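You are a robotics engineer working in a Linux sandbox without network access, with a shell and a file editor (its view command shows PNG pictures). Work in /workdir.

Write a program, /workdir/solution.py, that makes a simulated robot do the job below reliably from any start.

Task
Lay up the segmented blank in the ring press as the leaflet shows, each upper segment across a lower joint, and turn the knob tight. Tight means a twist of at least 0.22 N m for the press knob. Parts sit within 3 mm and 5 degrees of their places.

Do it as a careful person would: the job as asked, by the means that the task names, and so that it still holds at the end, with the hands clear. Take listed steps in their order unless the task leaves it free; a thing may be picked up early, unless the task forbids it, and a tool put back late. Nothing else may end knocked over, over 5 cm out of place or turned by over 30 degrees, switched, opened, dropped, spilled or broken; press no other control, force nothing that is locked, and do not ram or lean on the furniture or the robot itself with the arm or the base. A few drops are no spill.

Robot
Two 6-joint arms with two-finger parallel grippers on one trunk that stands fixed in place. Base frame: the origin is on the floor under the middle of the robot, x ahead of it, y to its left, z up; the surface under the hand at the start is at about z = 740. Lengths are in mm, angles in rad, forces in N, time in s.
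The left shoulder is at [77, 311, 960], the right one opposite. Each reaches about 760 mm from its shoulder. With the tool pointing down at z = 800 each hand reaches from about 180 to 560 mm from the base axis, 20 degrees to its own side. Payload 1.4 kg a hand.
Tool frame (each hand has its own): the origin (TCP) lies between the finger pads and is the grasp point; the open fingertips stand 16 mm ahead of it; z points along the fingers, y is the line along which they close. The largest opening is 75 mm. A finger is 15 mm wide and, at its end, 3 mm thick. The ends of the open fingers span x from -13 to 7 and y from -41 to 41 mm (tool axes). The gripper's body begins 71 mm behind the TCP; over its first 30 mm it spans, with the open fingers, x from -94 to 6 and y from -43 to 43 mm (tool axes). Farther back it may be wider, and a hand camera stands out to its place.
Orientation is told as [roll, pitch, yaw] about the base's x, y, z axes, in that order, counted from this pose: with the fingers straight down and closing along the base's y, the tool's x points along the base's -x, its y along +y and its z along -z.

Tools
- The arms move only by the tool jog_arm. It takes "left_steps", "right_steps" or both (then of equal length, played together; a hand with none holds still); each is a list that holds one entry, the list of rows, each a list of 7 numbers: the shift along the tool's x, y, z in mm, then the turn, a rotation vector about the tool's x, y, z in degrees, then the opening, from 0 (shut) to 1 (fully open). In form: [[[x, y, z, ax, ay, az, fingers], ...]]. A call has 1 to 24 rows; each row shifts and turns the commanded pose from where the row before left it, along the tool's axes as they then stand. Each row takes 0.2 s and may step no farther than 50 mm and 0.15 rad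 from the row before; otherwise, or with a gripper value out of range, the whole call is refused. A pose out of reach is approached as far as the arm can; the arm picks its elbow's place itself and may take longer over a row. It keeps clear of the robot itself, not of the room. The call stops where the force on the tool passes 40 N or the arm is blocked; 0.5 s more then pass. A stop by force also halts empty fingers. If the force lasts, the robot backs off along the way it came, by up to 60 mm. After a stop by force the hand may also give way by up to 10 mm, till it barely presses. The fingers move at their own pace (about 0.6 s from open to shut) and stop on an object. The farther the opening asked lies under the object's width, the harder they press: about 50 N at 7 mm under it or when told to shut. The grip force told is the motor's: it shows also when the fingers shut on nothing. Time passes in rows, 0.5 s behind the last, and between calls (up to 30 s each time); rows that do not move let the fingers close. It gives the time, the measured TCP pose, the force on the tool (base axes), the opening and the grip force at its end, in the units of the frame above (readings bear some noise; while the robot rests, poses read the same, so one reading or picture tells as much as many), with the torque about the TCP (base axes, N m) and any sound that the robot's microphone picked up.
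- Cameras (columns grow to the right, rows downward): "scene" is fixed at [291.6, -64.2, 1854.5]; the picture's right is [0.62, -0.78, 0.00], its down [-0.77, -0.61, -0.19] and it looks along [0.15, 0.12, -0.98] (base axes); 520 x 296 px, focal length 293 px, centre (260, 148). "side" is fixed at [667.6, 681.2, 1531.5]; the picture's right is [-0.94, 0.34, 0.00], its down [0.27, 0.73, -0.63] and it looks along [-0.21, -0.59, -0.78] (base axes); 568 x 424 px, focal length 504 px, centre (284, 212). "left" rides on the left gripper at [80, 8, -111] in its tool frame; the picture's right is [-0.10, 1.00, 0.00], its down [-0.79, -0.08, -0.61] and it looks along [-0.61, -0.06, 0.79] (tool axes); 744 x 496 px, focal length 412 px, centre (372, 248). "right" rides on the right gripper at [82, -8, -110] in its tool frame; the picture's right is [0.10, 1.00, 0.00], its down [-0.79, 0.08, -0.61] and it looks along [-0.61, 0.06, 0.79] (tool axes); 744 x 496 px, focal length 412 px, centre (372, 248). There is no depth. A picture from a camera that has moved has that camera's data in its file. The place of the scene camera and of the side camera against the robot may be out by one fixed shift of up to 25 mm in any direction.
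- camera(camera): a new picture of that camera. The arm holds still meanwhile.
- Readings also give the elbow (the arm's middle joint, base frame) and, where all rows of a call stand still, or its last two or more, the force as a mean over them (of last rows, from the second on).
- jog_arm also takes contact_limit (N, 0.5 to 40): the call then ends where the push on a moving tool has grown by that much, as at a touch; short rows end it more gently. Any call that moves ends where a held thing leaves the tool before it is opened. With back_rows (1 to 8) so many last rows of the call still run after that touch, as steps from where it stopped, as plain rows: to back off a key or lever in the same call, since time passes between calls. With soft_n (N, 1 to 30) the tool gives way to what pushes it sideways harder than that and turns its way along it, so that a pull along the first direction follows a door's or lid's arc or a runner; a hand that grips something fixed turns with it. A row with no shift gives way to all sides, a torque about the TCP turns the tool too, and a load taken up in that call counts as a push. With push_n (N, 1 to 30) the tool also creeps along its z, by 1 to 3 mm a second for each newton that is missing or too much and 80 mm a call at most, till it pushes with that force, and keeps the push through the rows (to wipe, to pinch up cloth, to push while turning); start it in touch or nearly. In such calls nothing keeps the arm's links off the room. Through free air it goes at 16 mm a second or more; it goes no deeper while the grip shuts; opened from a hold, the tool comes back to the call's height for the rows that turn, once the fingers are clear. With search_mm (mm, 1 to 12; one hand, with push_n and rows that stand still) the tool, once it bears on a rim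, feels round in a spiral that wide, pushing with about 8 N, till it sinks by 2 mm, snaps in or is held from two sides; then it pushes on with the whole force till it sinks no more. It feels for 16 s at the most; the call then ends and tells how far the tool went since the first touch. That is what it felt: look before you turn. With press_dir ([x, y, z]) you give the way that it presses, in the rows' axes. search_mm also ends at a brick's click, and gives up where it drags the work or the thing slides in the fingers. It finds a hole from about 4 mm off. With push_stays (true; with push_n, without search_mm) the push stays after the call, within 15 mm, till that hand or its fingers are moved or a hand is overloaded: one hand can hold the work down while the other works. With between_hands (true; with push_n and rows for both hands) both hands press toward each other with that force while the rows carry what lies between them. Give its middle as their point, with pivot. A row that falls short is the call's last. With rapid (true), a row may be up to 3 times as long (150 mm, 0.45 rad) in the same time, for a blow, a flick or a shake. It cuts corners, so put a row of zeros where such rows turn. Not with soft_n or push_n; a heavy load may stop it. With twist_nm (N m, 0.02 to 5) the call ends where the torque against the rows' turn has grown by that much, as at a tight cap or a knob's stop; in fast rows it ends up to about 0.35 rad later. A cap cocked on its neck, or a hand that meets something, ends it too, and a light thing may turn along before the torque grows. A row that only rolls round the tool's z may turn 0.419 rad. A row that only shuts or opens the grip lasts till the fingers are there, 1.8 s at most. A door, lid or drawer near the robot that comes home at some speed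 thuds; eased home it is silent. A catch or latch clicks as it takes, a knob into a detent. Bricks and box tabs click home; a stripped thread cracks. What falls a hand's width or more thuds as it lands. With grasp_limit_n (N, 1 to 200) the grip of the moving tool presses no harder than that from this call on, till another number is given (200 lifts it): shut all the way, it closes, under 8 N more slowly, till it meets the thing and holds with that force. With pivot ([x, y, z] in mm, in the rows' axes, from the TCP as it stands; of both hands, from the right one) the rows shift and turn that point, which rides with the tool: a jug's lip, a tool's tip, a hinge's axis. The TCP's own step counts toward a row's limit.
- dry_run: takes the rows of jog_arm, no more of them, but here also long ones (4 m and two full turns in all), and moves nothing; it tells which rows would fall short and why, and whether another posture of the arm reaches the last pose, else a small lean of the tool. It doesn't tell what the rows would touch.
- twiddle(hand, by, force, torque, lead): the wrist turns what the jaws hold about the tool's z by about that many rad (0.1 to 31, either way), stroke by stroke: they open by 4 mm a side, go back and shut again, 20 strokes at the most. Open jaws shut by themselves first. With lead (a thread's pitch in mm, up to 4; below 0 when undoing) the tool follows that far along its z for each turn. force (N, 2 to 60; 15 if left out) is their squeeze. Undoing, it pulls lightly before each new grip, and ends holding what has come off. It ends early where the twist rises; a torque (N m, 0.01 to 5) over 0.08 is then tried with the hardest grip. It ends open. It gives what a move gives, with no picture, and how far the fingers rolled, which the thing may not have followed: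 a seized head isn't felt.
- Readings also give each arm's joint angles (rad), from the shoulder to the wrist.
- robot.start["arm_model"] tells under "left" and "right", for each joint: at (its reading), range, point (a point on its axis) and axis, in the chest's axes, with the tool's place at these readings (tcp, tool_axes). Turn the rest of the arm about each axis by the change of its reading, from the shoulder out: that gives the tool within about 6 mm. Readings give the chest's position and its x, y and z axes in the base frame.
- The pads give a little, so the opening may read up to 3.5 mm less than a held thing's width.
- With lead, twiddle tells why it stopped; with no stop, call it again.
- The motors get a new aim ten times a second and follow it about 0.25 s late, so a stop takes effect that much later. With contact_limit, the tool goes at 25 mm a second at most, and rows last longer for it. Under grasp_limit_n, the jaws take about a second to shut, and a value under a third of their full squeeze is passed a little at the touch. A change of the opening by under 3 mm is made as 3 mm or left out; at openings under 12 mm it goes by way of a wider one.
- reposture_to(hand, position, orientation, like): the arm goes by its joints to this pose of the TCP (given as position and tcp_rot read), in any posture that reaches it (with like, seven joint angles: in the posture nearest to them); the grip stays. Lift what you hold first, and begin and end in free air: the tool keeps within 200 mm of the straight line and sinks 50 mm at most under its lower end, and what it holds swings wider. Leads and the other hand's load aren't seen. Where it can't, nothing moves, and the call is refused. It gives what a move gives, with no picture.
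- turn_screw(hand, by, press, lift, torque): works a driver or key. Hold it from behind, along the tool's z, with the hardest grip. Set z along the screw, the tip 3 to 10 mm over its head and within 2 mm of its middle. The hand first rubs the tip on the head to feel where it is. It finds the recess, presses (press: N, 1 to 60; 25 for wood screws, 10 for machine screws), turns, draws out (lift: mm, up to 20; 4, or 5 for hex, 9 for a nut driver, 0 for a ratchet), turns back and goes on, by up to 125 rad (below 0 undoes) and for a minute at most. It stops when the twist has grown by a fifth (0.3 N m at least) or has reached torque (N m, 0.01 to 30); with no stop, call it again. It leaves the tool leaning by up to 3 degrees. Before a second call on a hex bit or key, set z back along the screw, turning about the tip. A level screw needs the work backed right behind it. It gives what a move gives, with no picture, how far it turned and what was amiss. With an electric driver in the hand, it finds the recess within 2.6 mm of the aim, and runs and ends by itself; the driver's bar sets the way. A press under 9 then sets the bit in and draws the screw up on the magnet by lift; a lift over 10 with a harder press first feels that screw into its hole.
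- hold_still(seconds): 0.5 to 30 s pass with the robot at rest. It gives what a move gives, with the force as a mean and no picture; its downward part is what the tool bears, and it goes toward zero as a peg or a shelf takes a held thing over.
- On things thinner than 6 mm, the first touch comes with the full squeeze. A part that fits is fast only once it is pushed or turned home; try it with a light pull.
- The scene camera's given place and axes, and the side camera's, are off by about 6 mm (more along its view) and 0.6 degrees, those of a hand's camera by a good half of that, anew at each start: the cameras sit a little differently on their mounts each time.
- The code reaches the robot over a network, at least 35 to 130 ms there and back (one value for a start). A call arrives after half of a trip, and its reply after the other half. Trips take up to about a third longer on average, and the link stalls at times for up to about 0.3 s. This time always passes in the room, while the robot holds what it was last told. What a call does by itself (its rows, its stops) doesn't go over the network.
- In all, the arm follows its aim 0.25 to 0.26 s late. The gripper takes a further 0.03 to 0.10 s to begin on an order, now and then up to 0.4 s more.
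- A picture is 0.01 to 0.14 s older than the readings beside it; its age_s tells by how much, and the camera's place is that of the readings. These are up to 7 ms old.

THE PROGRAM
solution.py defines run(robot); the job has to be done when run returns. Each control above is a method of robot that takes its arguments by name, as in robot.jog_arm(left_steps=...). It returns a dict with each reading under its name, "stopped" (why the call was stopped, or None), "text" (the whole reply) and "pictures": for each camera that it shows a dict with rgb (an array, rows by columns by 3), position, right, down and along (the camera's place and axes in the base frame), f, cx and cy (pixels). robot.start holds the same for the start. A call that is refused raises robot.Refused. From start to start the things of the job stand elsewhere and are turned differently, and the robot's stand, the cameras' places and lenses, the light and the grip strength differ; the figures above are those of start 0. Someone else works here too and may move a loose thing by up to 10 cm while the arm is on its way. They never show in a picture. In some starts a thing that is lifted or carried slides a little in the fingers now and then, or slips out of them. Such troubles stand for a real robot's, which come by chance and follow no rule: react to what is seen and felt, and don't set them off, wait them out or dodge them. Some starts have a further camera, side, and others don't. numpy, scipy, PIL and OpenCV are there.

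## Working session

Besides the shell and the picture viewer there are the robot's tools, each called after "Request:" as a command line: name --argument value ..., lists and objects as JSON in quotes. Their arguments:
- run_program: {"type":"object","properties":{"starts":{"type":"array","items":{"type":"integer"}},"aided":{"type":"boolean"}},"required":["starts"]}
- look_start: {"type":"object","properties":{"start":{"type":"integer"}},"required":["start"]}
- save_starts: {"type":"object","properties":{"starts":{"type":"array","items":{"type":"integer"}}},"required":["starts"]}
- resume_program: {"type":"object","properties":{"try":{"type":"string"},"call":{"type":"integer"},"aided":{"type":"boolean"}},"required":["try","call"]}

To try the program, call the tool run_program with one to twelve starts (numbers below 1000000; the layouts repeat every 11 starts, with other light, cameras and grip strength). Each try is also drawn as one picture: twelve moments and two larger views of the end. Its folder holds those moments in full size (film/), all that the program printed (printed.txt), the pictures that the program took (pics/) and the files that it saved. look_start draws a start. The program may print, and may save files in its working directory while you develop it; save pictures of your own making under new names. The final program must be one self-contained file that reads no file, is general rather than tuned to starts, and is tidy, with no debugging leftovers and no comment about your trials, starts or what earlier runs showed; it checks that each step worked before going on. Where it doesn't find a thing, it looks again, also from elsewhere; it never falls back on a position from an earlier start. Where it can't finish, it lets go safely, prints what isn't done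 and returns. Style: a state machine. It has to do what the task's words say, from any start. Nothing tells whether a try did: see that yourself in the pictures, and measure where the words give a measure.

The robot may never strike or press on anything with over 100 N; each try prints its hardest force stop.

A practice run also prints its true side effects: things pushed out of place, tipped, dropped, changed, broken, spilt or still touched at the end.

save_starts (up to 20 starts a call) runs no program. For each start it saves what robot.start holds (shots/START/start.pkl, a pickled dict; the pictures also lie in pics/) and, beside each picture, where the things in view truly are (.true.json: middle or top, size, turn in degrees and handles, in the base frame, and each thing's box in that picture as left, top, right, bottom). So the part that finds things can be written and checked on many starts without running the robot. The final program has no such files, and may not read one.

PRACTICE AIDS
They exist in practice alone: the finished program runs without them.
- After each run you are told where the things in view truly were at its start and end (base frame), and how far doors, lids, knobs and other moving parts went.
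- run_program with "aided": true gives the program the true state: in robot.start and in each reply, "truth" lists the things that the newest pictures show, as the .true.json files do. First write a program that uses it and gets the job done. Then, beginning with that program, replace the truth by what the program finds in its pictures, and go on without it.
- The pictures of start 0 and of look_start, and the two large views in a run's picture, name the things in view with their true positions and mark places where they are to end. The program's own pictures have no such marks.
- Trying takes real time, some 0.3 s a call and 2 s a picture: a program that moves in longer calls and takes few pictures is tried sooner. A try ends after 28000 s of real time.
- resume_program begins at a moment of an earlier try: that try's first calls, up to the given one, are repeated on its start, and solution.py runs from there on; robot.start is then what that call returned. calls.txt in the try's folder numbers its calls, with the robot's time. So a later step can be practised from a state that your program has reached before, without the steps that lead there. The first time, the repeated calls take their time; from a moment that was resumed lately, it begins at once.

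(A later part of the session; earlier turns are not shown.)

```bash
cd /workdir; sed -n 190,345p src/skills.py
```

```text
        thing = arm.held
        thing.T = arm.T @ arm.in_hand
        fit = self.fit_sunk(view, thing) if thing.shape is KNOB else self.fit_held(arm, view, first)
        LOG("held", view, thing, fit)
        if fit.quality < 0.4:
            raise Trouble(f"the {thing.kind.name} is not in the hand as it should be")
        thing.T, arm.in_hand = fit.T, inv(arm.T) @ fit.T

    def fit_sunk(self, view, thing):
        """The best fit of a held thing whose distance the picture does not show: it is taken to slide only downwards."""
        fits = [refine(view, thing.shape, lifted(thing.T, -sunk), (0.1, 0.1, 4, 0.3, 0.3, 0.5), self.scene.bodies(thing),
                       reaches=(3, 2.2, 1.6, 1.6)) for sunk in (0, -2, 2, 4, 6, 8)]
        return max(fits, key=lambda fit: fit.quality - 0.008 * abs(fit.T[2, 3] - thing.p[2]))

    def fit_held(self, arm, view, first):
        thing = arm.held
        shape, others, axes = HELD_SEGMENT if thing.shape is SEGMENT else thing.shape, self.scene.bodies(thing), arm.T[:3, :3]

        def sought(swings, depths, reach):
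            ray, pixels = unit(thing.p - view.eye), int(reach * view.scale_at(thing.p))
            guesses = [arm.T @ pose(about(1, swing * DEG)) @ arm.in_hand for swing in swings]
            guesses += [shift(ray * depth) @ thing.T for depth in depths]
            fits = [search(view, shape, [guess], pixels, (reach, 1.0, reach, 2, 8, 2), others, axes) for guess in guesses]
            return max(fits, key=lambda fit: fit.quality - 0.02 * ((fit.T - thing.T)[:3, 3] @ axes[:, 1]) ** 2)

        fit = refine(view, shape, thing.T, (1.5, 0.5, 1.5, 1, 2, 1), others, axes, reaches=(2.2, 1.6, 1.6, 1.6))
        afresh = sought((0, -3, 3), (-2.5, 2.5), 6)
        if afresh.quality > fit.quality + (0.0 if first else 0.1):
            fit = afresh
        if fit.quality < 0.55:
            wider = sought((0, -8, 8, -16, 16, -25, 25), (-6, 6), 12)
            fit = wider if wider.quality > fit.quality + 0.05 else fit
        return fit


# --------------------------------------------------------------------------- handling loose things

class Handler(Mover):
    """Picks things up, puts them down and slides them over the table."""

    def reach_down(self, arm, thing, G, opening):
        """Brings the open fingers around the thing, to the pose G in the frame of its stance."""
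        grasps, stance = thing.grasps, thing.stance
        self.travel(arm, lifted(stance @ G, LIFT), opening)
        for _ in range(3):
            self.refit(self.scene.look(arm), thing, 16)
            if thing.grasps is not grasps or norm(difference(stance, thing.stance)[3:]) > 20 * DEG:
                raise Misjudged(f"the {thing.kind.name} does not lie as it seemed to")
            if norm((thing.stance @ G - arm.T)[:2, 3]) < 7:
                break
            arm.line(lifted(thing.stance @ G, LIFT - 4))
        goal = thing.stance @ G
        arm.settle(lifted(goal, (arm.T - goal)[2, 3]), arm.weights(goal[:3, :3], (6, 2, 8, 4, 8, 4)), 2)
        arm.line(lifted(goal, 2.5))
        arm.settle(goal, arm.weights(WORLD, (2.5, 2.5, 1.5, 3, 3, 3)))
        LOG("at grasp", difference(goal, arm.T))

    def pick(self, arm, thing, g):
        """Takes the thing with its grasp number g and lifts it."""
        G, width = thing.grasps.T[g], thing.grasps.width[g]
        self.reach_down(arm, thing, G, width + SPARE)
        arm.grip(0.0)
        LOG("width", arm.width)
        if abs(arm.width + 1.0 - width) > 3.5:
            raise Trouble(f"the fingers missed the {thing.kind.name}")
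        arm.held, thing.seat = thing, None
        arm.in_hand = inv(nudged(G, difference(thing.stance @ G, arm.T) * [1, 0, 1, 0, 1, 0])) @ thing.in_stance
        arm.line(lifted(arm.T, LIFT - 2), 14)
        self.sight_held(arm, self.scene.look(arm), first=True)

    def let_go(self, arm, spare=SPARE):
        thing, arm.held = arm.held, None
        thing.T = arm.T @ arm.in_hand
        arm.grip(arm.width + spare)

    def put_down(self, arm, goal, T):
        """Sets the held thing down on the table, with the tool at the goal and the thing near the pose T."""
        scene, thing = self.scene, arm.held
        self.travel(arm, lifted(goal, LIFT))
        self.sight_held(arm, scene.look(arm))
        arm.line(lifted(goal, -1.0 - min(scene.hover(thing.shape, goal @ arm.in_hand), 2.0)))
        self.let_go(arm)
        thing.T = pose(T[:3, :3], (*thing.p[:2], T[2, 3]))
        self.withdraw(arm)
        self.refit(scene.look(arm), thing, 8)

    def tip_over(self, arm, goal, way):
        """Stands the held segment on an edge, leaning to its flat side, and draws the fingers the given way from under it."""
        scene, thing = self.scene, arm.held
        self.travel(arm, lifted(goal, LIFT))
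        self.sight_held(arm, scene.look(arm))
        goal = lifted(goal, -min(scene.hover(thing.shape, goal @ arm.in_hand), 3.0))
        arm.line(lifted(goal, 2), 8)
        arm.land(goal[2, 3] - 0.5, 3)
        LOG("tipping", scene.hover(thing.shape, arm.T @ arm.in_hand), tilt_of(arm.T @ arm.in_hand) / DEG)
        self.let_go(arm, TIPPING_SPARE)
        arm.line(shift(30 * way) @ arm.T, 6)
        self.withdraw(arm)

    def set_aside(self, arm):
        """Sets the held thing down as it is turned, on the freest spot of the table within reach."""
        scene, thing = self.scene, arm.held
        tools = shift(scene.spots - (arm.T @ arm.in_hand)[:3, 3]) @ arm.T
        tools = shift(-np.outer(scene.hover(thing.shape, tools @ arm.in_hand), UP)) @ tools
        room = Room(scene, arm)
        free = room.reach(tools) * scene.may_lie(scene.spots) * room.gaps(scene.spots + 12 * UP)
        goal = tools[(free + 0.01 * room.reach(tools)).argmax()]
        self.put_down(arm, goal, goal @ arm.in_hand)

    def rake(self, thing, arm, T, stroke):
        """Sets the shut fingers, or what they hold, behind the thing at the pose T and draws them along the stroke."""
        before = thing.T
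        self.travel(arm, lifted(T, 26), 0.0)
        view = self.scene.look(arm)
        if arm.held is not None:
            self.sight_held(arm, view)
        self.refit(view, thing, 16)
        T, turn = shift((thing.T - before)[:3, 3]) @ T, norm(difference(before, thing.T)[3:])
        if thing.shape is SEGMENT and turn > 20 * DEG or arm.ease(arm.kin.inverse(T)) < 2:
            raise Misjudged(f"the {thing.kind.name} does not lie as it seemed to")
        arm.line(T, 7)
        arm.settle(T, arm.weights(WORLD, (3, 3, 2, 4, 4, 4)), 2)
        LOG("RAKING", (arm.T - T)[:3, 3])
        self.scene.look(arm)  # dev
        path = [(0.3, 0.0), (0.65, 0.0), (1.0, 0.0), (0.93, 3.0), (0.9, LIFT)]
        arm.trace([shift(share * stroke + height * UP) @ T for share, height in path], 6)
        arm.regain()
        thing.T = shift(stroke - 12 * unit(stroke)) @ thing.T

    def draw_press(self, arm, g, goal):
        """Slides the press by its rod to the goal."""
        scene, G = self.scene, ROD_GRASPS.T[g]
        self.reach_down(arm, scene.press, G, 30.0)
        arm.grip(0.0)
        LOG("width", arm.width)
        if not 3 < arm.width < 11:
            raise Trouble("the fingers missed the rod")
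        hold, aim = inv(scene.press.T) @ arm.T, goal
        for _ in range(5):
            arm.line(aim @ hold, 6)
            guess = arm.T @ inv(hold)
            scene.move_press(pose(about(2, yaw_of(guess)), (*guess[:2, 3], MAT_Z)))
            self.refit(scene.look(arm), scene.press, 14)
            miss = difference(scene.press.T, goal)
            LOG("DRAWN", miss)
            if norm(miss[:2]) < 6 and abs(miss[5]) < 3 * DEG:
                break
            hold = inv(scene.press.T) @ arm.T
            aim = nudged(goal, 0.3 * miss * [1, 1, 0, 0, 0, 1])
        arm.grip(30.0)
        self.refit(scene.look(arm), scene.press, 8)
        self.withdraw(arm)


# --------------------------------------------------------------------------- building up in the press
```

```bash
cd /workdir; sed -n 345,480p src/skills.py; cat src/arm.py
```

```text
class Worker(Handler):
    """Lays the parts in the press and turns the knob."""
    TWIST, KNOB_GRIP, STEADYING_FORCE = 0.3, 12.0, 10.0
    # Where an upper segment is aimed (mm along the ring and outwards from its seat): turning the knob drags
    # the ring a little clockwise, and the segments need some play between them.
    ALONG, OUT = -0.4, 0.3
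    # How far (degrees) the knob surely runs from the rod's end before it bears on the hub, and how far it has run.
    IDLE_TURN, FREE_TURN, turned = 980.0, 1760.0, 0.0

    def tool_for(self, arm, T):
        """The pose of the tool that puts the held thing at the pose T in the press's frame."""
        return self.scene.press.T @ T @ inv(arm.in_hand)

    def sight_over_press(self, arm, reach=6):
        """Finds the held thing and the press in one picture of the hand's own camera."""
        view = self.scene.look(arm)
        self.sight_held(arm, view)
        self.refit(view, self.scene.press, reach)

    def hold_at(self, arm, T, slack, sight, height=0.0, looks=5):
        """Brings the held thing by sight to a pose in the press's frame, or to a height from which to land there."""
        scene = self.scene
        for left in range(looks, -1, -1):
            sight(arm)
            goal, weights = arm.above(self.tool_for(arm, T), height), arm.weights((scene.press.T @ T)[:3, :3], slack, height > 0)
            misses = weights @ arm.twist(arm.T, goal)
            LOG("hold", difference(scene.press.T @ T, arm.held.T), misses.round(1).tolist())
            if np.abs(misses).max() < 1.15 or not left:
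                return
            if (goal - arm.T)[2, 3] > 1.4 * slack[2]:
                arm.line(lifted(goal, 2), 7)
            arm.settle(goal, weights)

    def touch_down(self, arm, T):
        """Sets the held segment down on the lower ring near the pose T, again if it is off along the ring."""
        for attempt in range(3):
            if attempt:
                arm.line(lifted(arm.T, 7), 5)
            self.hold_at(arm, T, (0.6, 1.5, 2.0, 2.0, 1.5, 1.8), self.sight_over_press, 5.5)
            arm.land(self.tool_for(arm, T)[2, 3])
            self.sight_over_press(arm)
            miss = difference(self.scene.press.T @ T, arm.held.T)
            LOG("landed", miss)
            if abs(miss[0]) < 1.0 + 0.4 * attempt and abs(miss[1]) < 3.0 and miss[2] < 2.4:
                return

    def draw_in(self, arm, T):
        """Closes the fingers once more on the segment they have let go, which draws it in to the pose T."""
        scene = self.scene
        for left in range(4, -1, -1):
            goal = lifted(self.tool_for(arm, T), 1.5)
            weights = arm.weights((scene.press.T @ T)[:3, :3], (2.0, 0.5, 2.5, 2.5, 4.0, 1.1))
            LOG("draw in", (weights @ arm.twist(arm.T, goal)).round(1).tolist())
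            if np.abs(weights @ arm.twist(arm.T, goal)).max() < 1.15 or not left:
                break
            arm.settle(goal, weights)
            self.refit(scene.look(arm), scene.press, 6)
        arm.grip(0.0)
        LOG("width", arm.width)
        arm.grip(WIDE + SPARE - 2)

    def between_neighbours(self, seat):
        """How far along the ring and outwards from an upper seat a segment has some play between its neighbours."""
        scene = self.scene
        neighbours = [t.body for t in scene.laid if seat.adjoins(t.seat)]

        def merit(place):
            play = scene.gap(SEGMENT, scene.press.T @ seat.near(*place), neighbours)
            return min(play, 0.65) - 0.1 * math.hypot(place[0] - self.ALONG, place[1] - self.OUT) ** 2

        return max(itertools.product(self.ALONG + 0.3 * np.arange(-3, 4), self.OUT + 0.3 * np.arange(4)), key=merit)

    def fit_laid(self, view, thing):
        """Finds a segment in or on its seat; returns its offset from there, and whether it lies flat."""
        scene, seat = self.scene, thing.seat
        neighbours = [t for t in scene.laid if seat.layer and seat.adjoins(t.seat)]
        others = scene.bodies(thing, *neighbours) + [(SEGMENT.solids, t.T, -1.0) for t in neighbours]
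        place = scene.press.T @ seat.T

        def sought(poses, reach, spread):
            return search(view, SEGMENT, [scene.press.T @ seat.near(*at) for at in poses], reach, spread, others, place[:3, :3])

        def merit(fit):
            sunk = -THICK / 2 - apply(inv(place) @ fit.T, SEGMENT.corners)[:, 2].min()
            return fit.quality - (fit in odd) * (0.15 if seat.layer else 0.06) - 0.05 * max(sunk - 1.0, 0.0)

        if seat.layer:
            spread, leans = (2, 2, 0.3, 0.3, 0.3, 3), ((-5, 0, 0, 0), (6, 0, 0, 0), (2, 6, 0, 14), (2, 6, 0, -14))
            usual = [refine(view, SEGMENT, scene.press.T @ seat.near(self.ALONG, self.OUT + out), spread, others, place[:3, :3],
                            reaches=(4, 3, 2.2, 1.6, 1.6, 1.6)) for out in (0, 2)]
            odd = [sought([(self.ALONG + along, self.OUT) for along in (0, -2, 2)], 7, spread)]
        else:
            leans = ((1.5, 3, 14, 0), (-1.5, 3, -14, 0), (0, 2.5, 0, -6), (0, 2.5, 0, 6), (2, 5.6, 0, 0))
            usual, odd = [sought([(0,), (-2,), (2,)], 4, (1, 0.6, 0.3, 0.3, 0.3, 1))], []
        odd += [sought([(0, *lean)], 7, (3, 3, 3, 6, 6, 3)) for lean in leans]
        LOG("fits", *[x for fits in (usual, odd) for fit in [max(fits, key=lambda fit: fit.quality)] for x in (fit.quality, difference(place, fit.T))])
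        fit = max(usual + odd, key=merit)
        LOG("laid", view, thing, fit)
        thing.T, offset = fit.T, difference(place, fit.T)
        return offset, fit.quality > 0.33 and offset[2] < 3.6 and norm(offset[3:5]) < 7.5 * DEG

    def sight_laid(self, arm, thing):
        view = self.scene.look(arm)
        self.refit(view, self.scene.press, 6)
        return self.fit_laid(view, thing)

    def centre(self, arm, thing, T):
        """Draws the upper segment between the open fingers in to the pose T, till it is seen to lie there."""
        aim, miss = T, difference(self.scene.press.T @ T, thing.T)
        for _ in range(3):
            if abs(miss[1]) > 0.6 or abs(miss[5]) > 1.6 * DEG:
                self.draw_in(arm, aim)
                thing.T = self.scene.press.T @ T
            offset, flat = self.sight_laid(arm, thing)
            miss = difference(self.scene.press.T @ T, thing.T)
            LOG("centred", miss)
            if not flat or abs(miss[1]) < 0.8 and abs(miss[5]) < 2.5 * DEG:
                break
            aim = nudged(aim, -0.4 * np.clip(miss, -1.5, 1.5) * [0, 1, 0, 0, 0, 1])
        return offset, flat

    def leave(self, arm, thing, offset, flat):
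        """Takes the hand away from a laid segment, which keeps its seat only if it sits there."""
        LOG("LAID", thing.kind.name[:3], SEATS.index(thing.seat), offset, flat)
        if not flat or norm(offset[:2]) > 3.0:
            thing.seat, thing.failures = None, thing.failures + 1
        self.withdraw(arm)

    def nudge(self, arm, thing, g, seat):
        """Puts right an upper segment that lies flat on its seat, without lifting it."""
        self.reach_down(arm, thing, thing.grasps.T[g], WIDE + SPARE)
        arm.in_hand, thing.seat = inv(thing.grasps.T[g]), seat
        self.sight_laid(arm, thing)
        along = difference(self.scene.press.T @ seat.T, thing.T)[0]
        self.leave(arm, thing, *self.centre(arm, thing, seat.near(along, self.between_neighbours(seat)[1])))


# --------------------------------------------------------------------------- arms

class Trouble(Exception):
    """A step did not go as planned; the job looks again and goes on."""


class Stopped(Trouble):
    """The robot ended a move early."""


class Misjudged(Trouble):
    """A close look has shown that a thing does not lie as it seemed to."""


def camera_pose(picture):
    R = np.c_[picture["right"], picture["down"], picture["along"]]
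    return pose(rot(rotvec(R)), picture["position"])


class Arm:
    """One arm with its hand. Poses are true ones: the readings put right by the calibrated errors."""
    MOUNTS = {"left": ((-28.45, -31.38, 91.77), (80.5, 7.9, -110.2)),
              "right": ((-30.59, -27.73, 81.12), (80.5, -7.9, -110.2))}
    OPEN = 75.0
    # What the readings miss: six joint offsets and the wrist's sag (degrees), and the shift of the arm's base (mm).
    USUAL_ERRORS = np.array([0, 0, 0, 0, 0, -1.0, 0.9, 0, 0, 0])
    ERROR_SPREAD = np.array([0.5, 1.4, 1.2, 2.0, 1.3, 2.2, 0.4, 6.0, 1.6, 1.0])
    # Per joint: the lead that overcomes friction in a steady move, and the threshold, gain
    # and scatter of its answer to a pulse of one row.
    LEAD = np.array([0.33, 1.35, 0.8, 0.7, 0.55, 0.55]) * DEG
    THRESHOLD = np.array([[0.88, 2.55, 1.4, 1.05, 1.1, 0.87], [0.85, 2.12, 0.95, 0.95, 1.1, 0.87]]) * DEG
    GAIN = np.array([0.62, 0.62, 0.7, 0.52, 0.48, 0.52])
    SCATTER = np.array([0.1, 0.2, 0.24, 0.17, 0.09, 0.09]) * DEG
    STIFFNESS = np.array([80, 80, 80, 10, 10, 10]) * 1000.0
    SUBSETS = np.array(list(itertools.product((0.0, 1.0), repeat=6)))[1:]

    def __init__(self, robot, name):
        self.robot, self.name = robot, name
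        self.side = 1 if name == "left" else -1
        self.told, self.kin = Kinematics(self.side), Kinematics(self.side)
        turn, place = self.MOUNTS[name]
        self.nominal_mount = self.mount = pose(rot(np.array(turn) * DEG), place)
        self.set_errors(self.USUAL_ERRORS)
        self.held, self.in_hand = None, None
        self.lead = np.array([self.LEAD, self.LEAD])
        self.threshold = self.THRESHOLD.copy()
        self.read(robot.start)
        self.command, self.opening = self.reading, self.OPEN
        self.told_mount = inv(self.reading) @ camera_pose(robot.start["pictures"][name])

    def set_errors(self, errors):
        self.errors = errors
        self.kin.base = self.told.base + errors[7:]

    def bend(self, q):
        """How far the true joints are ahead of their readings."""
        return (self.errors[:6] + np.sin(q[..., 1:4].sum(-1))[..., None] * self.errors[6] * np.eye(6)[3]) * DEG

    def ease(self, q):
        return np.minimum(self.kin.ease(q), self.kin.ease(q - self.bend(q)))

    @property
    def q(self):
        return self.joints + self.bend(self.joints)

    @property
    def T(self):
        return self.kin.forward(self.q)

    def read(self, reply):
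        roll, pitch, yaw = reply[self.name + "_tcp_rot"]
        R = about(2, yaw) @ about(1, pitch) @ about(0, roll) @ TOOL_DOWN
        self.width = reply[self.name + "_grip_width"]
        self.moment = np.array(reply[self.name + "_moment"])
        self.angles = list(reply[self.name + "_joint angles"])
        self.locate(pose(R, reply[self.name + "_position"]), self.told.from_reading(self.angles))

    def locate(self, reading, q):
        """Finds the joints, near q, that go with a reading of the tool's pose."""
        weights = np.repeat([0.009, 1.5], 3)
        A = np.r_[self.told.jacobian(q) * weights[:, None], np.eye(6)]
        b = np.r_[self.twist(self.told.forward(q), reading) * weights, np.zeros(6)]
        self.reading, self.joints = reading, q + np.linalg.lstsq(A, b, rcond=None)[0]

    def picture(self):
        picture = self.robot.camera(camera=self.name)["pictures"][self.name]
        self.locate(camera_pose(picture) @ inv(self.told_mount), self.joints)
        return picture

    @staticmethod
    def twist(T, goal):
        return np.r_[goal[:3, 3] - T[:3, 3], rotvec(goal[:3, :3] @ T[:3, :3].T)]

    def play(self, aims, opening=None, **options):
        """Sends the joint aims, one a row, with one opening or one for each; raises Stopped if the robot stops early."""
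        openings = np.clip(np.broadcast_to(self.opening if opening is None else opening, len(aims)), 0.0, self.OPEN)
        stretch = 3.0 if options.get("rapid") else 1.0
        aims, rows = np.array(aims), []
        aims = aims - self.bend(aims - self.bend(aims))
        for goal, self.opening in zip(self.told.forward(np.clip(aims, self.told.LOW, self.told.HIGH)), openings.tolist()):
            whole = difference(self.command, goal)
            parts = int(max(norm(whole[:3]) / 49.0, norm(whole[3:]) / 0.148) / stretch) + 1
            for left in range(parts, 0, -1):
                step = difference(self.command, goal) / left
                rows.append([*step[:3].tolist(), *(step[3:] / DEG).tolist(), self.opening / self.OPEN])
                self.command = nudged(self.command, step)
        for i in range(0, len(rows), 24):
            reply = self.robot.jog_arm(**{self.name + "_steps": [rows[i:i + 24]]}, **options)
            self.read(reply)
            if reply["stopped"]:
                self.command = self.reading
                if "now the measured one" not in reply["stopped"]:
                    self.regain()
                raise Stopped(f"the {self.name} arm stopped: {reply['stopped']}")

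    def regain(self):
        """Makes the present pose the commanded one; the robot changes its command at stops and at its limits."""
        reading = self.reading
        angles = Rotation.from_matrix(reading[:3, :3] @ TOOL_DOWN).as_euler("xyz")
        with contextlib.suppress(self.robot.Refused):
            self.read(self.robot.reposture_to(hand=self.name, position=reading[:3, 3].tolist(),
                                              orientation=angles.tolist(), like=self.angles))
            self.command = reading

    def grip(self, opening, **options):
        """Sets the fingers to the opening (mm) with the arm at rest."""
        self.play([self.q] * 3, opening, **options)

    def bear_down(self, force):
        """Leads the soft joints so that the tool presses on what it rests on (N)."""
        q = self.q
        lead = -force * self.kin.jacobian(q)[2] / self.STIFFNESS
        self.play([q + 0.5 * lead, q + lead, q + lead])

    def paced(self, knots, step):
        """Joints for the rows of a move through the knots that starts and ends gently, step mm a row at most."""
        fine = np.concatenate([np.linspace(a, b, 8, endpoint=False) for a, b in zip(knots, knots[1:])] + [knots[-1:]])
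        T = self.kin.forward(fine)
        lengths = np.maximum(norm(np.diff(T[:, :3, 3], axis=0)), 330 * np.abs(np.diff(fine, axis=0)).max(1))
        travelled = np.r_[0, np.cumsum(lengths + 1e-6)]
        n = int(travelled[-1] / step + 2.5)
        pace = np.minimum(np.minimum(np.arange(n) + 1, n - np.arange(n)) * 0.4, 1.0)
        at = np.cumsum(pace) / pace.sum() * travelled[-1]
        return np.stack([np.interp(at, travelled, column) for column in fine.T], 1)

    def follow(self, waypoints, step=40.0, opening=None, corners=False, release=None, **options):
        """Moves through the joint waypoints, slowly if they are corners, leading each joint by its friction.

        With release, the fingers go to that opening as the move ends.
        """
        knots = np.array([self.q, *waypoints])
        legs = [leg for leg in zip(knots, knots[1:]) if corners and np.abs(leg[1] - leg[0]).max() > 0.3 * DEG]
        path = np.concatenate([self.paced(np.array(leg), step) for leg in legs or [knots]])
        moves = np.diff(path, axis=0, prepend=[self.q])
        ways = np.sign(moves) * (np.abs(moves) > 0.03 * DEG) * (np.ptp(knots, axis=0) > 0.2 * DEG)
        aims = path + ways * np.where(ways > 0, self.lead[1], self.lead[0])
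        if release is not None:
            opening = [self.opening] * (len(aims) + 1) + [release] * 2
        self.play([*aims, aims[-1], aims[-1], path[-1]], opening, **options)
        for j in np.flatnonzero(np.abs(moves[-3:].sum(0)) * np.abs(ways[-1]) > 1.0 * DEG):
            way = int(ways[-1, j] > 0)
            learnt = self.lead[way, j] + 0.25 * (path[-1, j] - self.q[j]) * ways[-1, j]
            self.lead[way, j] = np.clip(learnt, 0.3 * self.LEAD[j], 1.8 * self.LEAD[j])

    def trace(self, poses, step=10.0, **options):
        """Moves the tool through the poses."""
        qs = self.kin.inverse(np.array(poses))
        if self.ease(qs).min() < 0.5:
            raise Trouble(f"the {self.name} arm does not reach that far")
        self.follow(qs, step, **options)

    def line(self, goal, step=10.0):
        """Moves the tool straight to the pose."""
        start = self.T
        whole = difference(start, goal)
        n = int(norm(whole[:3]) / 15) + 1
        self.trace([nudged(start, whole * i / n) for i in range(1, n + 1)], step)

    def weights(self, axes, slack, landing=False):
        """Turns a twist into multiples of the slack (mm, degrees) along and about the axes.

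        For a landing, what counts is the twist that is left once the shoulder alone has put the height right.
        """
        shear = np.eye(6)
        if landing:
            arc = self.kin.jacobian(self.q)[:, 1]
            shear[:, 2] = np.where(shear[:, 2], 1.0, -arc / arc[2])
        return np.kron(np.eye(2), axes.T) @ shear / (np.array(slack) * np.repeat([1.0, DEG], 3))[:, None]

    def settle(self, goal, weights, tries=3):
        """Taps the joints towards the goal till the weighted miss is small."""
        for _ in range(tries):
            miss = weights @ self.twist(self.T, goal)
            if np.abs(miss).max() < 1.0:
                return
            self.tap(self.best_steps(miss, weights @ self.kin.jacobian(self.q)))

    def shoulder_step(self, rise):
        """The step of the shoulder alone that raises the tool by that much."""
        return np.eye(6)[1] * rise / self.kin.jacobian(self.q)[2, 1]

    def above(self, goal, height):
        """The pose from which the shoulder alone lowers the tool to the goal."""
        q = self.kin.inverse(goal) + self.shoulder_step(height)
        if self.ease(q) < 0.5:
            raise Trouble(f"the {self.name} arm does not reach that far")
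        return self.kin.forward(q)

    def land(self, level, tries=4):
        """Lowers the tool gently, by the shoulder alone, to the level or onto what is there."""
        for more in range(tries):
            height = self.T[2, 3] - level
            if height < 0.6:
                return
            self.tap(self.shoulder_step(-min(height, 4.5) - 0.8 - 0.5 * more), learn=False)

    def best_steps(self, miss, J):
        """Joint steps that leave the least miss, given that every joint that moves adds scatter."""
        effect = (J * J).sum(0)
        A = J * self.SUBSETS[:, None, :]
        At = np.swapaxes(A, 1, 2)
        steps = np.linalg.solve(At @ A + np.diag(0.02 * effect), (At @ miss)[..., None])[..., 0]
        scatter = self.SUBSETS * self.SCATTER ** 2 + 0.02 * steps ** 2
        left = miss - steps @ J.T
        return steps[(norm(left) ** 2 + scatter @ effect + 10.0 * (np.abs(left).max(1) > 0.8)).argmin()]

    def tap(self, steps, learn=True):
        """Moves joints by small steps: a pulse for the finest ones, a held lead for the others."""
        before, ways, joints = self.q, np.sign(steps), np.arange(6)
        up = (steps > 0).astype(int)
        held = np.abs(steps) > 0.8 * DEG
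        pulse = ways * (self.threshold[up, joints] + np.abs(steps) / self.GAIN)
        lead = np.where(held, steps + ways * self.lead[up, joints], 0.0)
        aims = [lead] * (3 * held.any()) + [np.where(held, lead, pulse), steps]
        self.play(before + np.array(aims), rapid=True)
        gone = (self.q - before) * ways
        for j in np.flatnonzero((ways != 0) & ~held & learn):
            short = (abs(steps[j]) - gone[j]) / self.GAIN[j]
            learnt = self.threshold[up[j], j] + 0.45 * short
            self.threshold[up[j], j] = np.clip(learnt, 0.4 * self.THRESHOLD[0, j], 1.8 * self.THRESHOLD[0, j])
```

```bash
cd /workdir; cat src/choose.py
```

```text
# --------------------------------------------------------------------------- choosing how to do a step

def best_checked(scores, check, most=400):
    """The index of the best score, and that score, once each is multiplied by its costly check."""
    best = (None, 0.0)
    for i in np.argsort(-scores, axis=None)[:most]:
        if scores.flat[i] <= best[1]:
            break
        index = np.unravel_index(i, scores.shape)
        best = max(best, (index, scores.flat[i] * check(*index)), key=lambda entry: entry[1])
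    return best


class Transfer:
    """A thing to be taken by an arm with one of its grasps, and either its seat or its stance on the table."""

    def __init__(self, thing, arm=None, grasp=None, seat=None, T=None):
        self.thing, self.arm, self.grasp, self.seat, self.T = thing, arm, grasp, seat, T
        self.grasps, self.origin, self.in_stance = thing.grasps, thing.stance, thing.in_stance


class Planner:
    """Finds arms, grasps and places that are within reach and clear of everything."""
    LEAST, HOOK_STROKE = 0.22, np.array([-75.0, 0, 0])

    def __init__(self, scene):
        self.scene, self.arms = scene, scene.arms
        self.random = np.random.default_rng(0)

    def whim(self, thing, shape):
        """Factors for scores that bring other ways to the fore once a thing has given trouble."""
        return 1 - min(0.15 * thing.failures, 0.6) * self.random.random(shape)

    def press_room(self, arm, press, layers=4):
        """The room around the press and its lowest layers, were it to stand at that pose."""
        scene = self.scene
        around = [(PRESS.solids, press, 0)] + [(t.shape.solids, press @ t.seat.T, 0) for t in scene.laid if t.seat.layer < layers]
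        return Room(scene, arm, [scene.press, *(t for t in scene.things if norm(t.p - press[:3, 3]) < 125 or t.seat)], around)

    def seat_ratings(self, arm, seat, press):
        """For each grasp, how well the arm lays a part with it, the press standing at that pose."""
        room, grasps = self.press_room(arm, press), seat.kind.grasps
        if seat.kind.shape is not SEGMENT:
            rating = np.minimum(room.rate(press @ seat.T, grasps), room.reach(press @ seat.near(up=seat.travel) @ grasps.T))
            return np.tile(rating.reshape(-1, len(TILTS)).max(0), len(rating) // len(TILTS))
        tools = press @ np.array([seat.near(out=out, up=3) for out in (9 if seat.layer else 6, 0)])[:, None] @ grasps.T
        rating = np.minimum(room.rate(press @ seat.near(up=3), grasps), room.reach(tools[0]))
        rating[(grasps.width != WIDE) & bool(seat.layer)] = 0.0
        for g in np.flatnonzero(rating):
            rating[g] = min(rating[g], *(room.space(T, grasps.width[g]) for T in tools[:1 + seat.layer, g]))
        return rating

    def ways_to_lay(self, seats, press):
        """The ratings by arm, seat and grasp; for the upper ring, which needs a fine hand, only the better ones count."""
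        ratings = np.array([[self.seat_ratings(arm, seat, press) for seat in seats] for arm in self.arms])
        return ratings * (ratings >= 0.72 * ratings.max((0, 2), keepdims=True)) if seats[0].layer == 1 else ratings

    def direct(self, things, seats):
        """The easiest transfer of one of the things straight to one of the seats, or None."""
        grasps = seats[0].kind.grasps
        puts = self.ways_to_lay(seats, self.scene.press.T)
        picks = np.array([[Room(self.scene, arm).rate(t.stance, grasps) for t in things] for arm in self.arms])
        both = np.minimum(puts[:, None], picks[:, :, None])
        merits = np.array([grasps.merit * self.whim(t, len(grasps.T)) / (1 + t.failures) for t in things])
        scores = np.where(both > self.LEAST, both * merits[:, None], 0.0)
        a, t, s, g = np.unravel_index(scores.argmax(), scores.shape)
        return Transfer(things[t], self.arms[a], g, seat=seats[s]) if scores.any() else None

    def best_turn(self, arm, seat):
        """The turn (degrees) of a round part about the rod with which the arm that holds it works best."""
        turns = np.arange(0, 360, 5)
        room, press = Room(self.scene, arm), self.scene.press.T
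        tools = np.array([press @ turned(seat.near(up=up), turns) @ inv(arm.in_hand) for up in (0, seat.travel + LIFT)])
        scores = arm.ease(arm.kin.inverse(tools)).min(0) - 0.1 * np.abs(arm.kin.inverse(tools[0])[:, 4]) / DEG
        index, _ = best_checked(np.nan_to_num(scores), lambda n: room.space(tools[0, n], arm.width + SPARE))
        if index is None:
            raise Trouble(f"the {seat.kind.name} is held in a way that does not reach the rod")
        return turns[index]

    def swing(self, arm, G, highest):
        """The range of turns (degrees, clockwise) for a stroke at the knob with the tool at G in its frame, and its ease."""
        seat, turns = LEAFLET[-1][0], np.arange(0, 360, 5)
        tools = np.array([self.scene.press.T @ turned(seat.near(up=up), turns) @ G for up in (0, highest)])
        ease = arm.ease(arm.kin.inverse(tools)).min(0)
        ease[self.press_room(arm, self.scene.press.T, 3).clearance(tools[0], KNOB_OPENING) < 2] = 0.0
        for length in (120, 90, 60, 40):
            worst = np.min([np.roll(ease, k) for k in range(length // 5 + 1)], 0)
            if worst.max() > 10:
                return turns[worst.argmax()], length, worst.max()
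        return 0, 0, 0.0

    def knob_stroke(self):
        """The arm, the tool's pose in the knob's frame, and the start and length of the best stroke."""
        strokes = [(arm, G, *self.swing(arm, G, LIFT)) for arm in self.arms for G in KNOB_GRASPS.T[:len(TILTS)]]
        return max(strokes, key=lambda s: s[3] + min(s[4], 22) - tilt_of(s[1]) / DEG / 4)[:4]

    def prop(self, arm, G, start, length):
        """A pose, in the press's frame, in which the other hand's shut fingers rest on the plate, clear of the arm's strokes; or None."""
        scene, helper, plate = self.scene, self.scene.other(arm), self.scene.the(TOP_PLATE)
        knob = scene.press.T @ LEAFLET[-1][0].T
        strokes = [body for turn in np.linspace(start + 12, start - length, 6) for up in (0, LIFT)
                   for body in whole_hand(arm.side, lifted(turned(knob, turn), up) @ G, KNOB_OPENING)]
        room = Room(scene, helper, [plate], strokes)
        line = math.degrees(math.atan2(*(scene.press.p - helper.kin.base)[1::-1]))
        hands = np.array([tool_pose((0, 0, 0), line - helper.side * turn, tilt, spin) for turn in (0, 20, 40)
                          for tilt in (35, 45, 55) for spin in (0, -45, 45, -90, 90)])
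        tips = apply(hands, [(x, y, 16.5) for x in (-6.5, 6.5) for y in (-3, 3)])
        lowest = tips[np.arange(len(hands)), tips[..., 2].argmin(1)]
        tools = (shift(plate.p + circle(54, 18, PLATE_THICK)[:, None] - lowest) @ hands).reshape(-1, 4, 4)
        index, _ = best_checked(room.reach(tools), lambda n: np.clip(
            room.clearance(np.array([lifted(tools[n], up) for up in (14, 50)]), 0.0).min() / 18, 0, 1), 800)
        return index and inv(scene.press.T) @ tools[index[0]]

    def free_spots(self, thing, press):
        """Flat places with room for the thing and for fingers around it."""
        scene, radius = self.scene, thing.shape.radius
        spots = np.mgrid[300:650:22, -350:351:28, 0:1].reshape(3, -1).T + [0, scene.home[1, 3], 0]
        free = scene.on_mat(spots, radius + 6)
        if thing.kind.material != "pale":
            free |= ~scene.on_mat(spots, -radius - 14)
        keep_off = [(T[:3, 3], 125) for T in (scene.press.T, press)]
        for centre, room in keep_off + [(t.p, t.shape.radius + 12) for t in scene.loose if t is not thing]:
            free &= norm((spots - centre)[:, :2]) > radius + room
        return spots[free] + np.outer(scene.ground(spots[free]), UP)

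    @staticmethod
    def put_manner(transfer, way):
        """The stance in which a thing is put on the ground, level or rolled either way, and its pose once it is let go."""
        def grounded(T, own):
            return lifted(T, -apply(T @ own, transfer.thing.shape.corners)[:, 2].min())

        rest = pose(about(0, way * 90 * DEG)) @ transfer.in_stance
        rest = rest @ pose(about(1, math.pi * (rest[2, 2] < -0.8)))
        return grounded(pose(about(0, way * 57 * DEG)), transfer.in_stance), grounded(rest, np.eye(4))

    def staging(self, thing, seats, press, begun=None):
        """A transfer of the thing to a free spot from where it gets to one of the seats, or None.

        With a transfer that is begun, its arm and grasp are kept.
        """
        scene, transfer = self.scene, begun or Transfer(thing)
        grasps, flat = transfer.grasps, thing.kind.grasps
        places = pose(about(2, np.arange(0, 360, 15) * DEG)[:, None], self.free_spots(thing, press)).reshape(-1, 4, 4)
        manners = [self.put_manner(transfer, way) for way in ((0,) if grasps is flat else (0, 1, -1))]
        poses, rests = (np.concatenate([places @ manner[i] for manner in manners]) for i in (0, 1))
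        rooms = [Room(scene, arm, [thing], [(FULL_PRESS, press, 0)]) for arm in self.arms]
        firsts, onward = [], []
        for room in rooms:
            if begun is None:
                picks = Room(scene, room.arm).rate(thing.stance, grasps) * grasps.merit * self.whim(thing, len(grasps.T))
                firsts += [(room, g, picks[g]) for g in np.argsort(-picks)[:4] if picks[g] > 0.08]
            elif begun.arm is room.arm:
                firsts += [(room, begun.grasp, 1.0)]
        if not firsts or not len(poses):
            return None
        for room, puts in zip(rooms, self.ways_to_lay(seats, press).max(1) * flat.merit):
            onward += [(room, g, np.minimum(room.reach(rests @ flat.T[g]), puts[g])) for g in np.argsort(-puts)[:10]]
        onward_ratings = np.array([step[2] for step in onward]) * (rests[:, 2, 2] > 0.8)
        nearness = 1 - norm(poses[:, :3, 3] - thing.p) / 2500 - norm(poses[:, :3, 3] - press[:3, 3]) / 2500
        scores = np.array([room.reach(poses @ grasps.T[g]) * rating for room, g, rating in firsts]) * nearness
        scores *= (0.03 + 0.1 * (rests[:, 2, 2] > 0.8) + onward_ratings.max(0)) * self.whim(thing, len(poses))

        def check(i, n):
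            room, g, _ = firsts[i]
            space = room.space(poses[n] @ grasps.T[g], grasps.width[g] + (SPARE if poses[n, 2, 2] > 0.8 else TIPPING_SPARE - 2))
            room, g, ratings = onward[onward_ratings[:, n].argmax()]
            return min(space, room.space(rests[n] @ flat.T[g], flat.opening[g])) if ratings[n] and space else space

        index, _ = best_checked(scores, check)
        if index is None:
            return None
        room, transfer.grasp, _ = firsts[index[0]]
        transfer.arm, transfer.seat, transfer.T = room.arm, None, poses[index[1]]
        return transfer

    def handiness(self, thing, pull=(0, 0, 0)):
        """How well the thing, shifted by the pull, could be taken once the press is full."""
        grasps, best = thing.grasps, 0.0
        tools = shift(pull) @ thing.stance @ grasps.T
        for arm in self.arms:
            room = Room(self.scene, arm, [thing], [(FULL_PRESS, self.scene.press.T, 0)])
            best = max(best, best_checked(room.reach(tools), lambda g: room.space(tools[g], grasps.opening[g]))[1])
        return best

    def press_ease(self, poses):
        """For each pose of the press, how easily (degrees from the joints' limits) the hardest open seat is reached."""
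        scene, grasps = self.scene, SEGMENT_GRASPS
        worst = np.full(len(poses), 30.0)
        for seat in scene.open_seats(sum(LEAFLET[:5], [])):
            best = np.full(len(poses), -30.0)
            for arm in self.arms:
                room = Room(scene, arm, scene.things)
                tools = seat.near(out=4, up=3) @ grasps.T
                usable = (grasps.width == WIDE) | (seat is LEAFLET[0][0])
                usable[usable] = [room.space(scene.press.T @ tools[g], grasps.opening[g]) > 0.6 for g in np.flatnonzero(usable)]
                eases = [arm.ease(arm.kin.inverse(lifted(poses[:, None] @ tools[usable], up))) for up in (0, LIFT)]
                best = np.maximum(best, np.minimum(*eases).max(1, initial=-30.0))
            worst = np.minimum(worst, best)
        return worst

    def working_pose(self):
        """Where the press should stand: with every seat in easy reach, and not far from where it is."""
        scene = self.scene
        steps = np.concatenate([circle(length, 24, 0) for length in (30, 45, 60, 72, 85, 100, 130, 170)])
        turns = np.array([0, -7, 7, -14, 14])
        poses = pose(about(2, yaw_of(scene.given) + turns * DEG)[:, None], scene.press.p + steps).reshape(-1, 4, 4)
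        effort = np.repeat(np.abs(turns), len(steps)) / 3.5 + np.tile(norm(steps), len(turns)) / 12
        fit = scene.on_mat(poses[:, :3, 3], 62)
        poses, effort = poses[fit], effort[fit]
        ease = np.minimum(*(self.press_ease(turned(poses, turn)) for turn in (-3, 3)))
        return poses[(np.minimum(ease, 22) - effort - [0.7 * len(self.blockers(T)) for T in poses]).argmax()]

    def blockers(self, goal):
        """The loose things in the way of the press to the goal."""
        path = np.linspace(self.scene.press.p[:2], goal[:2, 3], 5)
        gaps = [norm(apply(t.T, t.shape.corners)[:, None, :2] - path).min(0) for t in self.scene.loose]
        return [t for t, gap in zip(self.scene.loose, gaps) if gap.min() < min(106, gap[0] - 1)]

    def rod_grasp(self, goal):
        """The transfer with which the press is best drawn to the goal, or None."""
        scene, grasps = self.scene, ROD_GRASPS
        rooms = [Room(scene, arm) for arm in self.arms]
        ahead = [Room(scene, arm, [scene.press, *scene.laid]) for arm in self.arms]
        scores = np.array([np.minimum(room.reach(scene.press.T @ grasps.T), room.reach(goal @ grasps.T)) for room in rooms])
        index, _ = best_checked(scores * grasps.merit * self.whim(scene.press, scores.shape), lambda a, g: min(
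            rooms[a].space(scene.press.T @ grasps.T[g], 30.0), ahead[a].space(goal @ grasps.T[g], 30.0)))
        return index and Transfer(scene.press, self.arms[index[0]], index[1], T=goal)

    def hook(self, plate, thing):
        """A transfer of the plate to where it hangs upright behind the thing, to draw it in; or None."""
        scene, back = self.scene, apply(thing.T, thing.shape.corners)[:, 0].max()
        T = pose(about(1, -80 * DEG), (back + 6, thing.p[1], MAT_Z + 8)) @ shift((PLATE_RADIUS, 0, -PLATE_THICK))
        best = (0.08, None)
        for arm in self.arms:
            room = Room(scene, arm, [plate])
            draws = np.minimum(*(room.rate(at, PLATE_GRASPS) for at in (T, shift(self.HOOK_STROKE) @ T))).reshape(-1, len(TILTS))
            scores = np.minimum(Room(scene, arm).rate(plate.stance, PLATE_GRASPS).reshape(draws.shape), draws.max(0))
            scores *= self.whim(thing, scores.shape)
            heading, tilt = np.unravel_index(scores.argmax(), scores.shape)
            if scores.max() > best[0]:
                turn = (draws[:, tilt].argmax() - heading) * 360 / len(draws)
                best = (scores.max(), Transfer(plate, arm, scores.argmax(), T=turned(T, turn)))
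        return best[1]

    def pulls(self, thing):
        """Shifts that would make the thing handier, with their gains."""
        scene = self.scene
        pulls = np.concatenate([circle(length, 16, 0) for length in (30, 50, 75)])
        now, then = (np.min([norm((p - arm.kin.base)[..., :2]) for arm in self.arms], 0) for p in (thing.p, thing.p + pulls))
        gains = np.array([self.handiness(thing, pull) for pull in pulls]) + 0.4 * np.clip((now - then) / 75, 0, 1) + 0.02
        gains *= np.where(thing.upright & (scene.on_mat(thing.p + pulls, 12) != scene.on_mat(thing.p)), 0.4, 1.0)
        room, outline = Room(scene, self.arms[0], [thing]), at_height(apply(thing.T, thing.shape.dots), MAT_Z + 8)
        for i, pull in enumerate(pulls):
            gaps = room.gaps(outline + np.linspace(0.2 * pull, 1.1 * pull, 6)[:, None])
            gains[i] *= np.clip(gaps.min() / 5, 0.05, 1) * (1 - norm(pull) / 300) * scene.on_table(thing.p + 1.3 * pull)
        return pulls, gains * self.whim(thing, len(gains))

    def rake(self, thing):
        """An arm, a pose of its shut fingers behind the thing's top and their stroke from there; or None.

        Only steep fingers draw a thing up on to the mat.
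        """
        scene, dots = self.scene, apply(thing.T, thing.shape.dots)
        top = dots[dots[:, 2] > dots[:, 2].max() - 12]
        level, middle = top[:, 2].max(), apply(thing.T, thing.shape.middle * UP)
        manners = np.array(list(itertools.product((0, -20, 20, -40, 40), (0, 20, 35, 45, 52, 58, 63),
                                                  (0, -45, 45, -70, 70, -90, 90, -105, 105))))
        steep, backs = manners[:, 1] + np.abs(manners[:, 2]) / 7 < 50, np.array([4, 9, 15, 22])
        beyond = scene.off_mat(middle) - (thing.shape is PLATE) * (PLATE_RADIUS - 15)
        pulls, gains = self.pulls(thing)
        best = (0.0,)
        for arm in self.arms:
            line = math.degrees(math.atan2(*(middle - arm.kin.base)[1::-1]))
            hands = np.array([tool_pose((0, 0, 0), line + turn, tilt, spin) for turn, tilt, spin in manners])
            lowest = apply(hands, [(x, y, 16) for x in (-6.5, 6.5) for y in (-3, 3)])[..., 2].min(1)
            touch = apply(hands, [(0, 0, 16)])[:, 0]
            touch -= hands[:, :3, 2] * np.maximum((touch[:, 2] - lowest - 7 * thing.upright) / hands[:, 2, 2], 0)[:, None]
            hands = shift(np.c_[middle[:2] - touch[:, :2], level - 11 - lowest]) @ hands
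            with_it, without = Room(scene, arm), Room(scene, arm, [thing])
            for pull, gain in sorted(zip(pulls, gains), key=lambda entry: -entry[1]):
                if gain < max(best[0], 0.01):
                    break
                way = unit(pull)
                behind = ((middle - top) @ way).max()
                starts = shift(-np.outer(behind + 3 + backs, way))[:, None] @ hands
                ends = shift(pull - (behind + 5) * way) @ hands
                scores = np.minimum(with_it.reach(starts), without.reach(ends)) * (1 - manners[:, 1] / 250) * gain
                scores *= (1 - backs[:, None] / 100) * self.whim(thing, scores.shape)
                if beyond > 0 and scene.off_mat(middle + pull) < min(scene.off_mat(middle) - 8, 14):
                    scores *= steep
                index, score = best_checked(np.where(scores > best[0], scores, 0.0), lambda b, n: min(
                    with_it.space(starts[b, n], 0.0, 4.0), without.space(ends[n], 0.0, 4.0),
                    without.space((starts[b, n] + ends[n]) / 2, 0.0, 4.0)), 250)
                if score > best[0]:
                    best = (score, arm, starts[index], (ends[index[1]] - starts[index])[:3, 3])
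        return best[1:] or None
```

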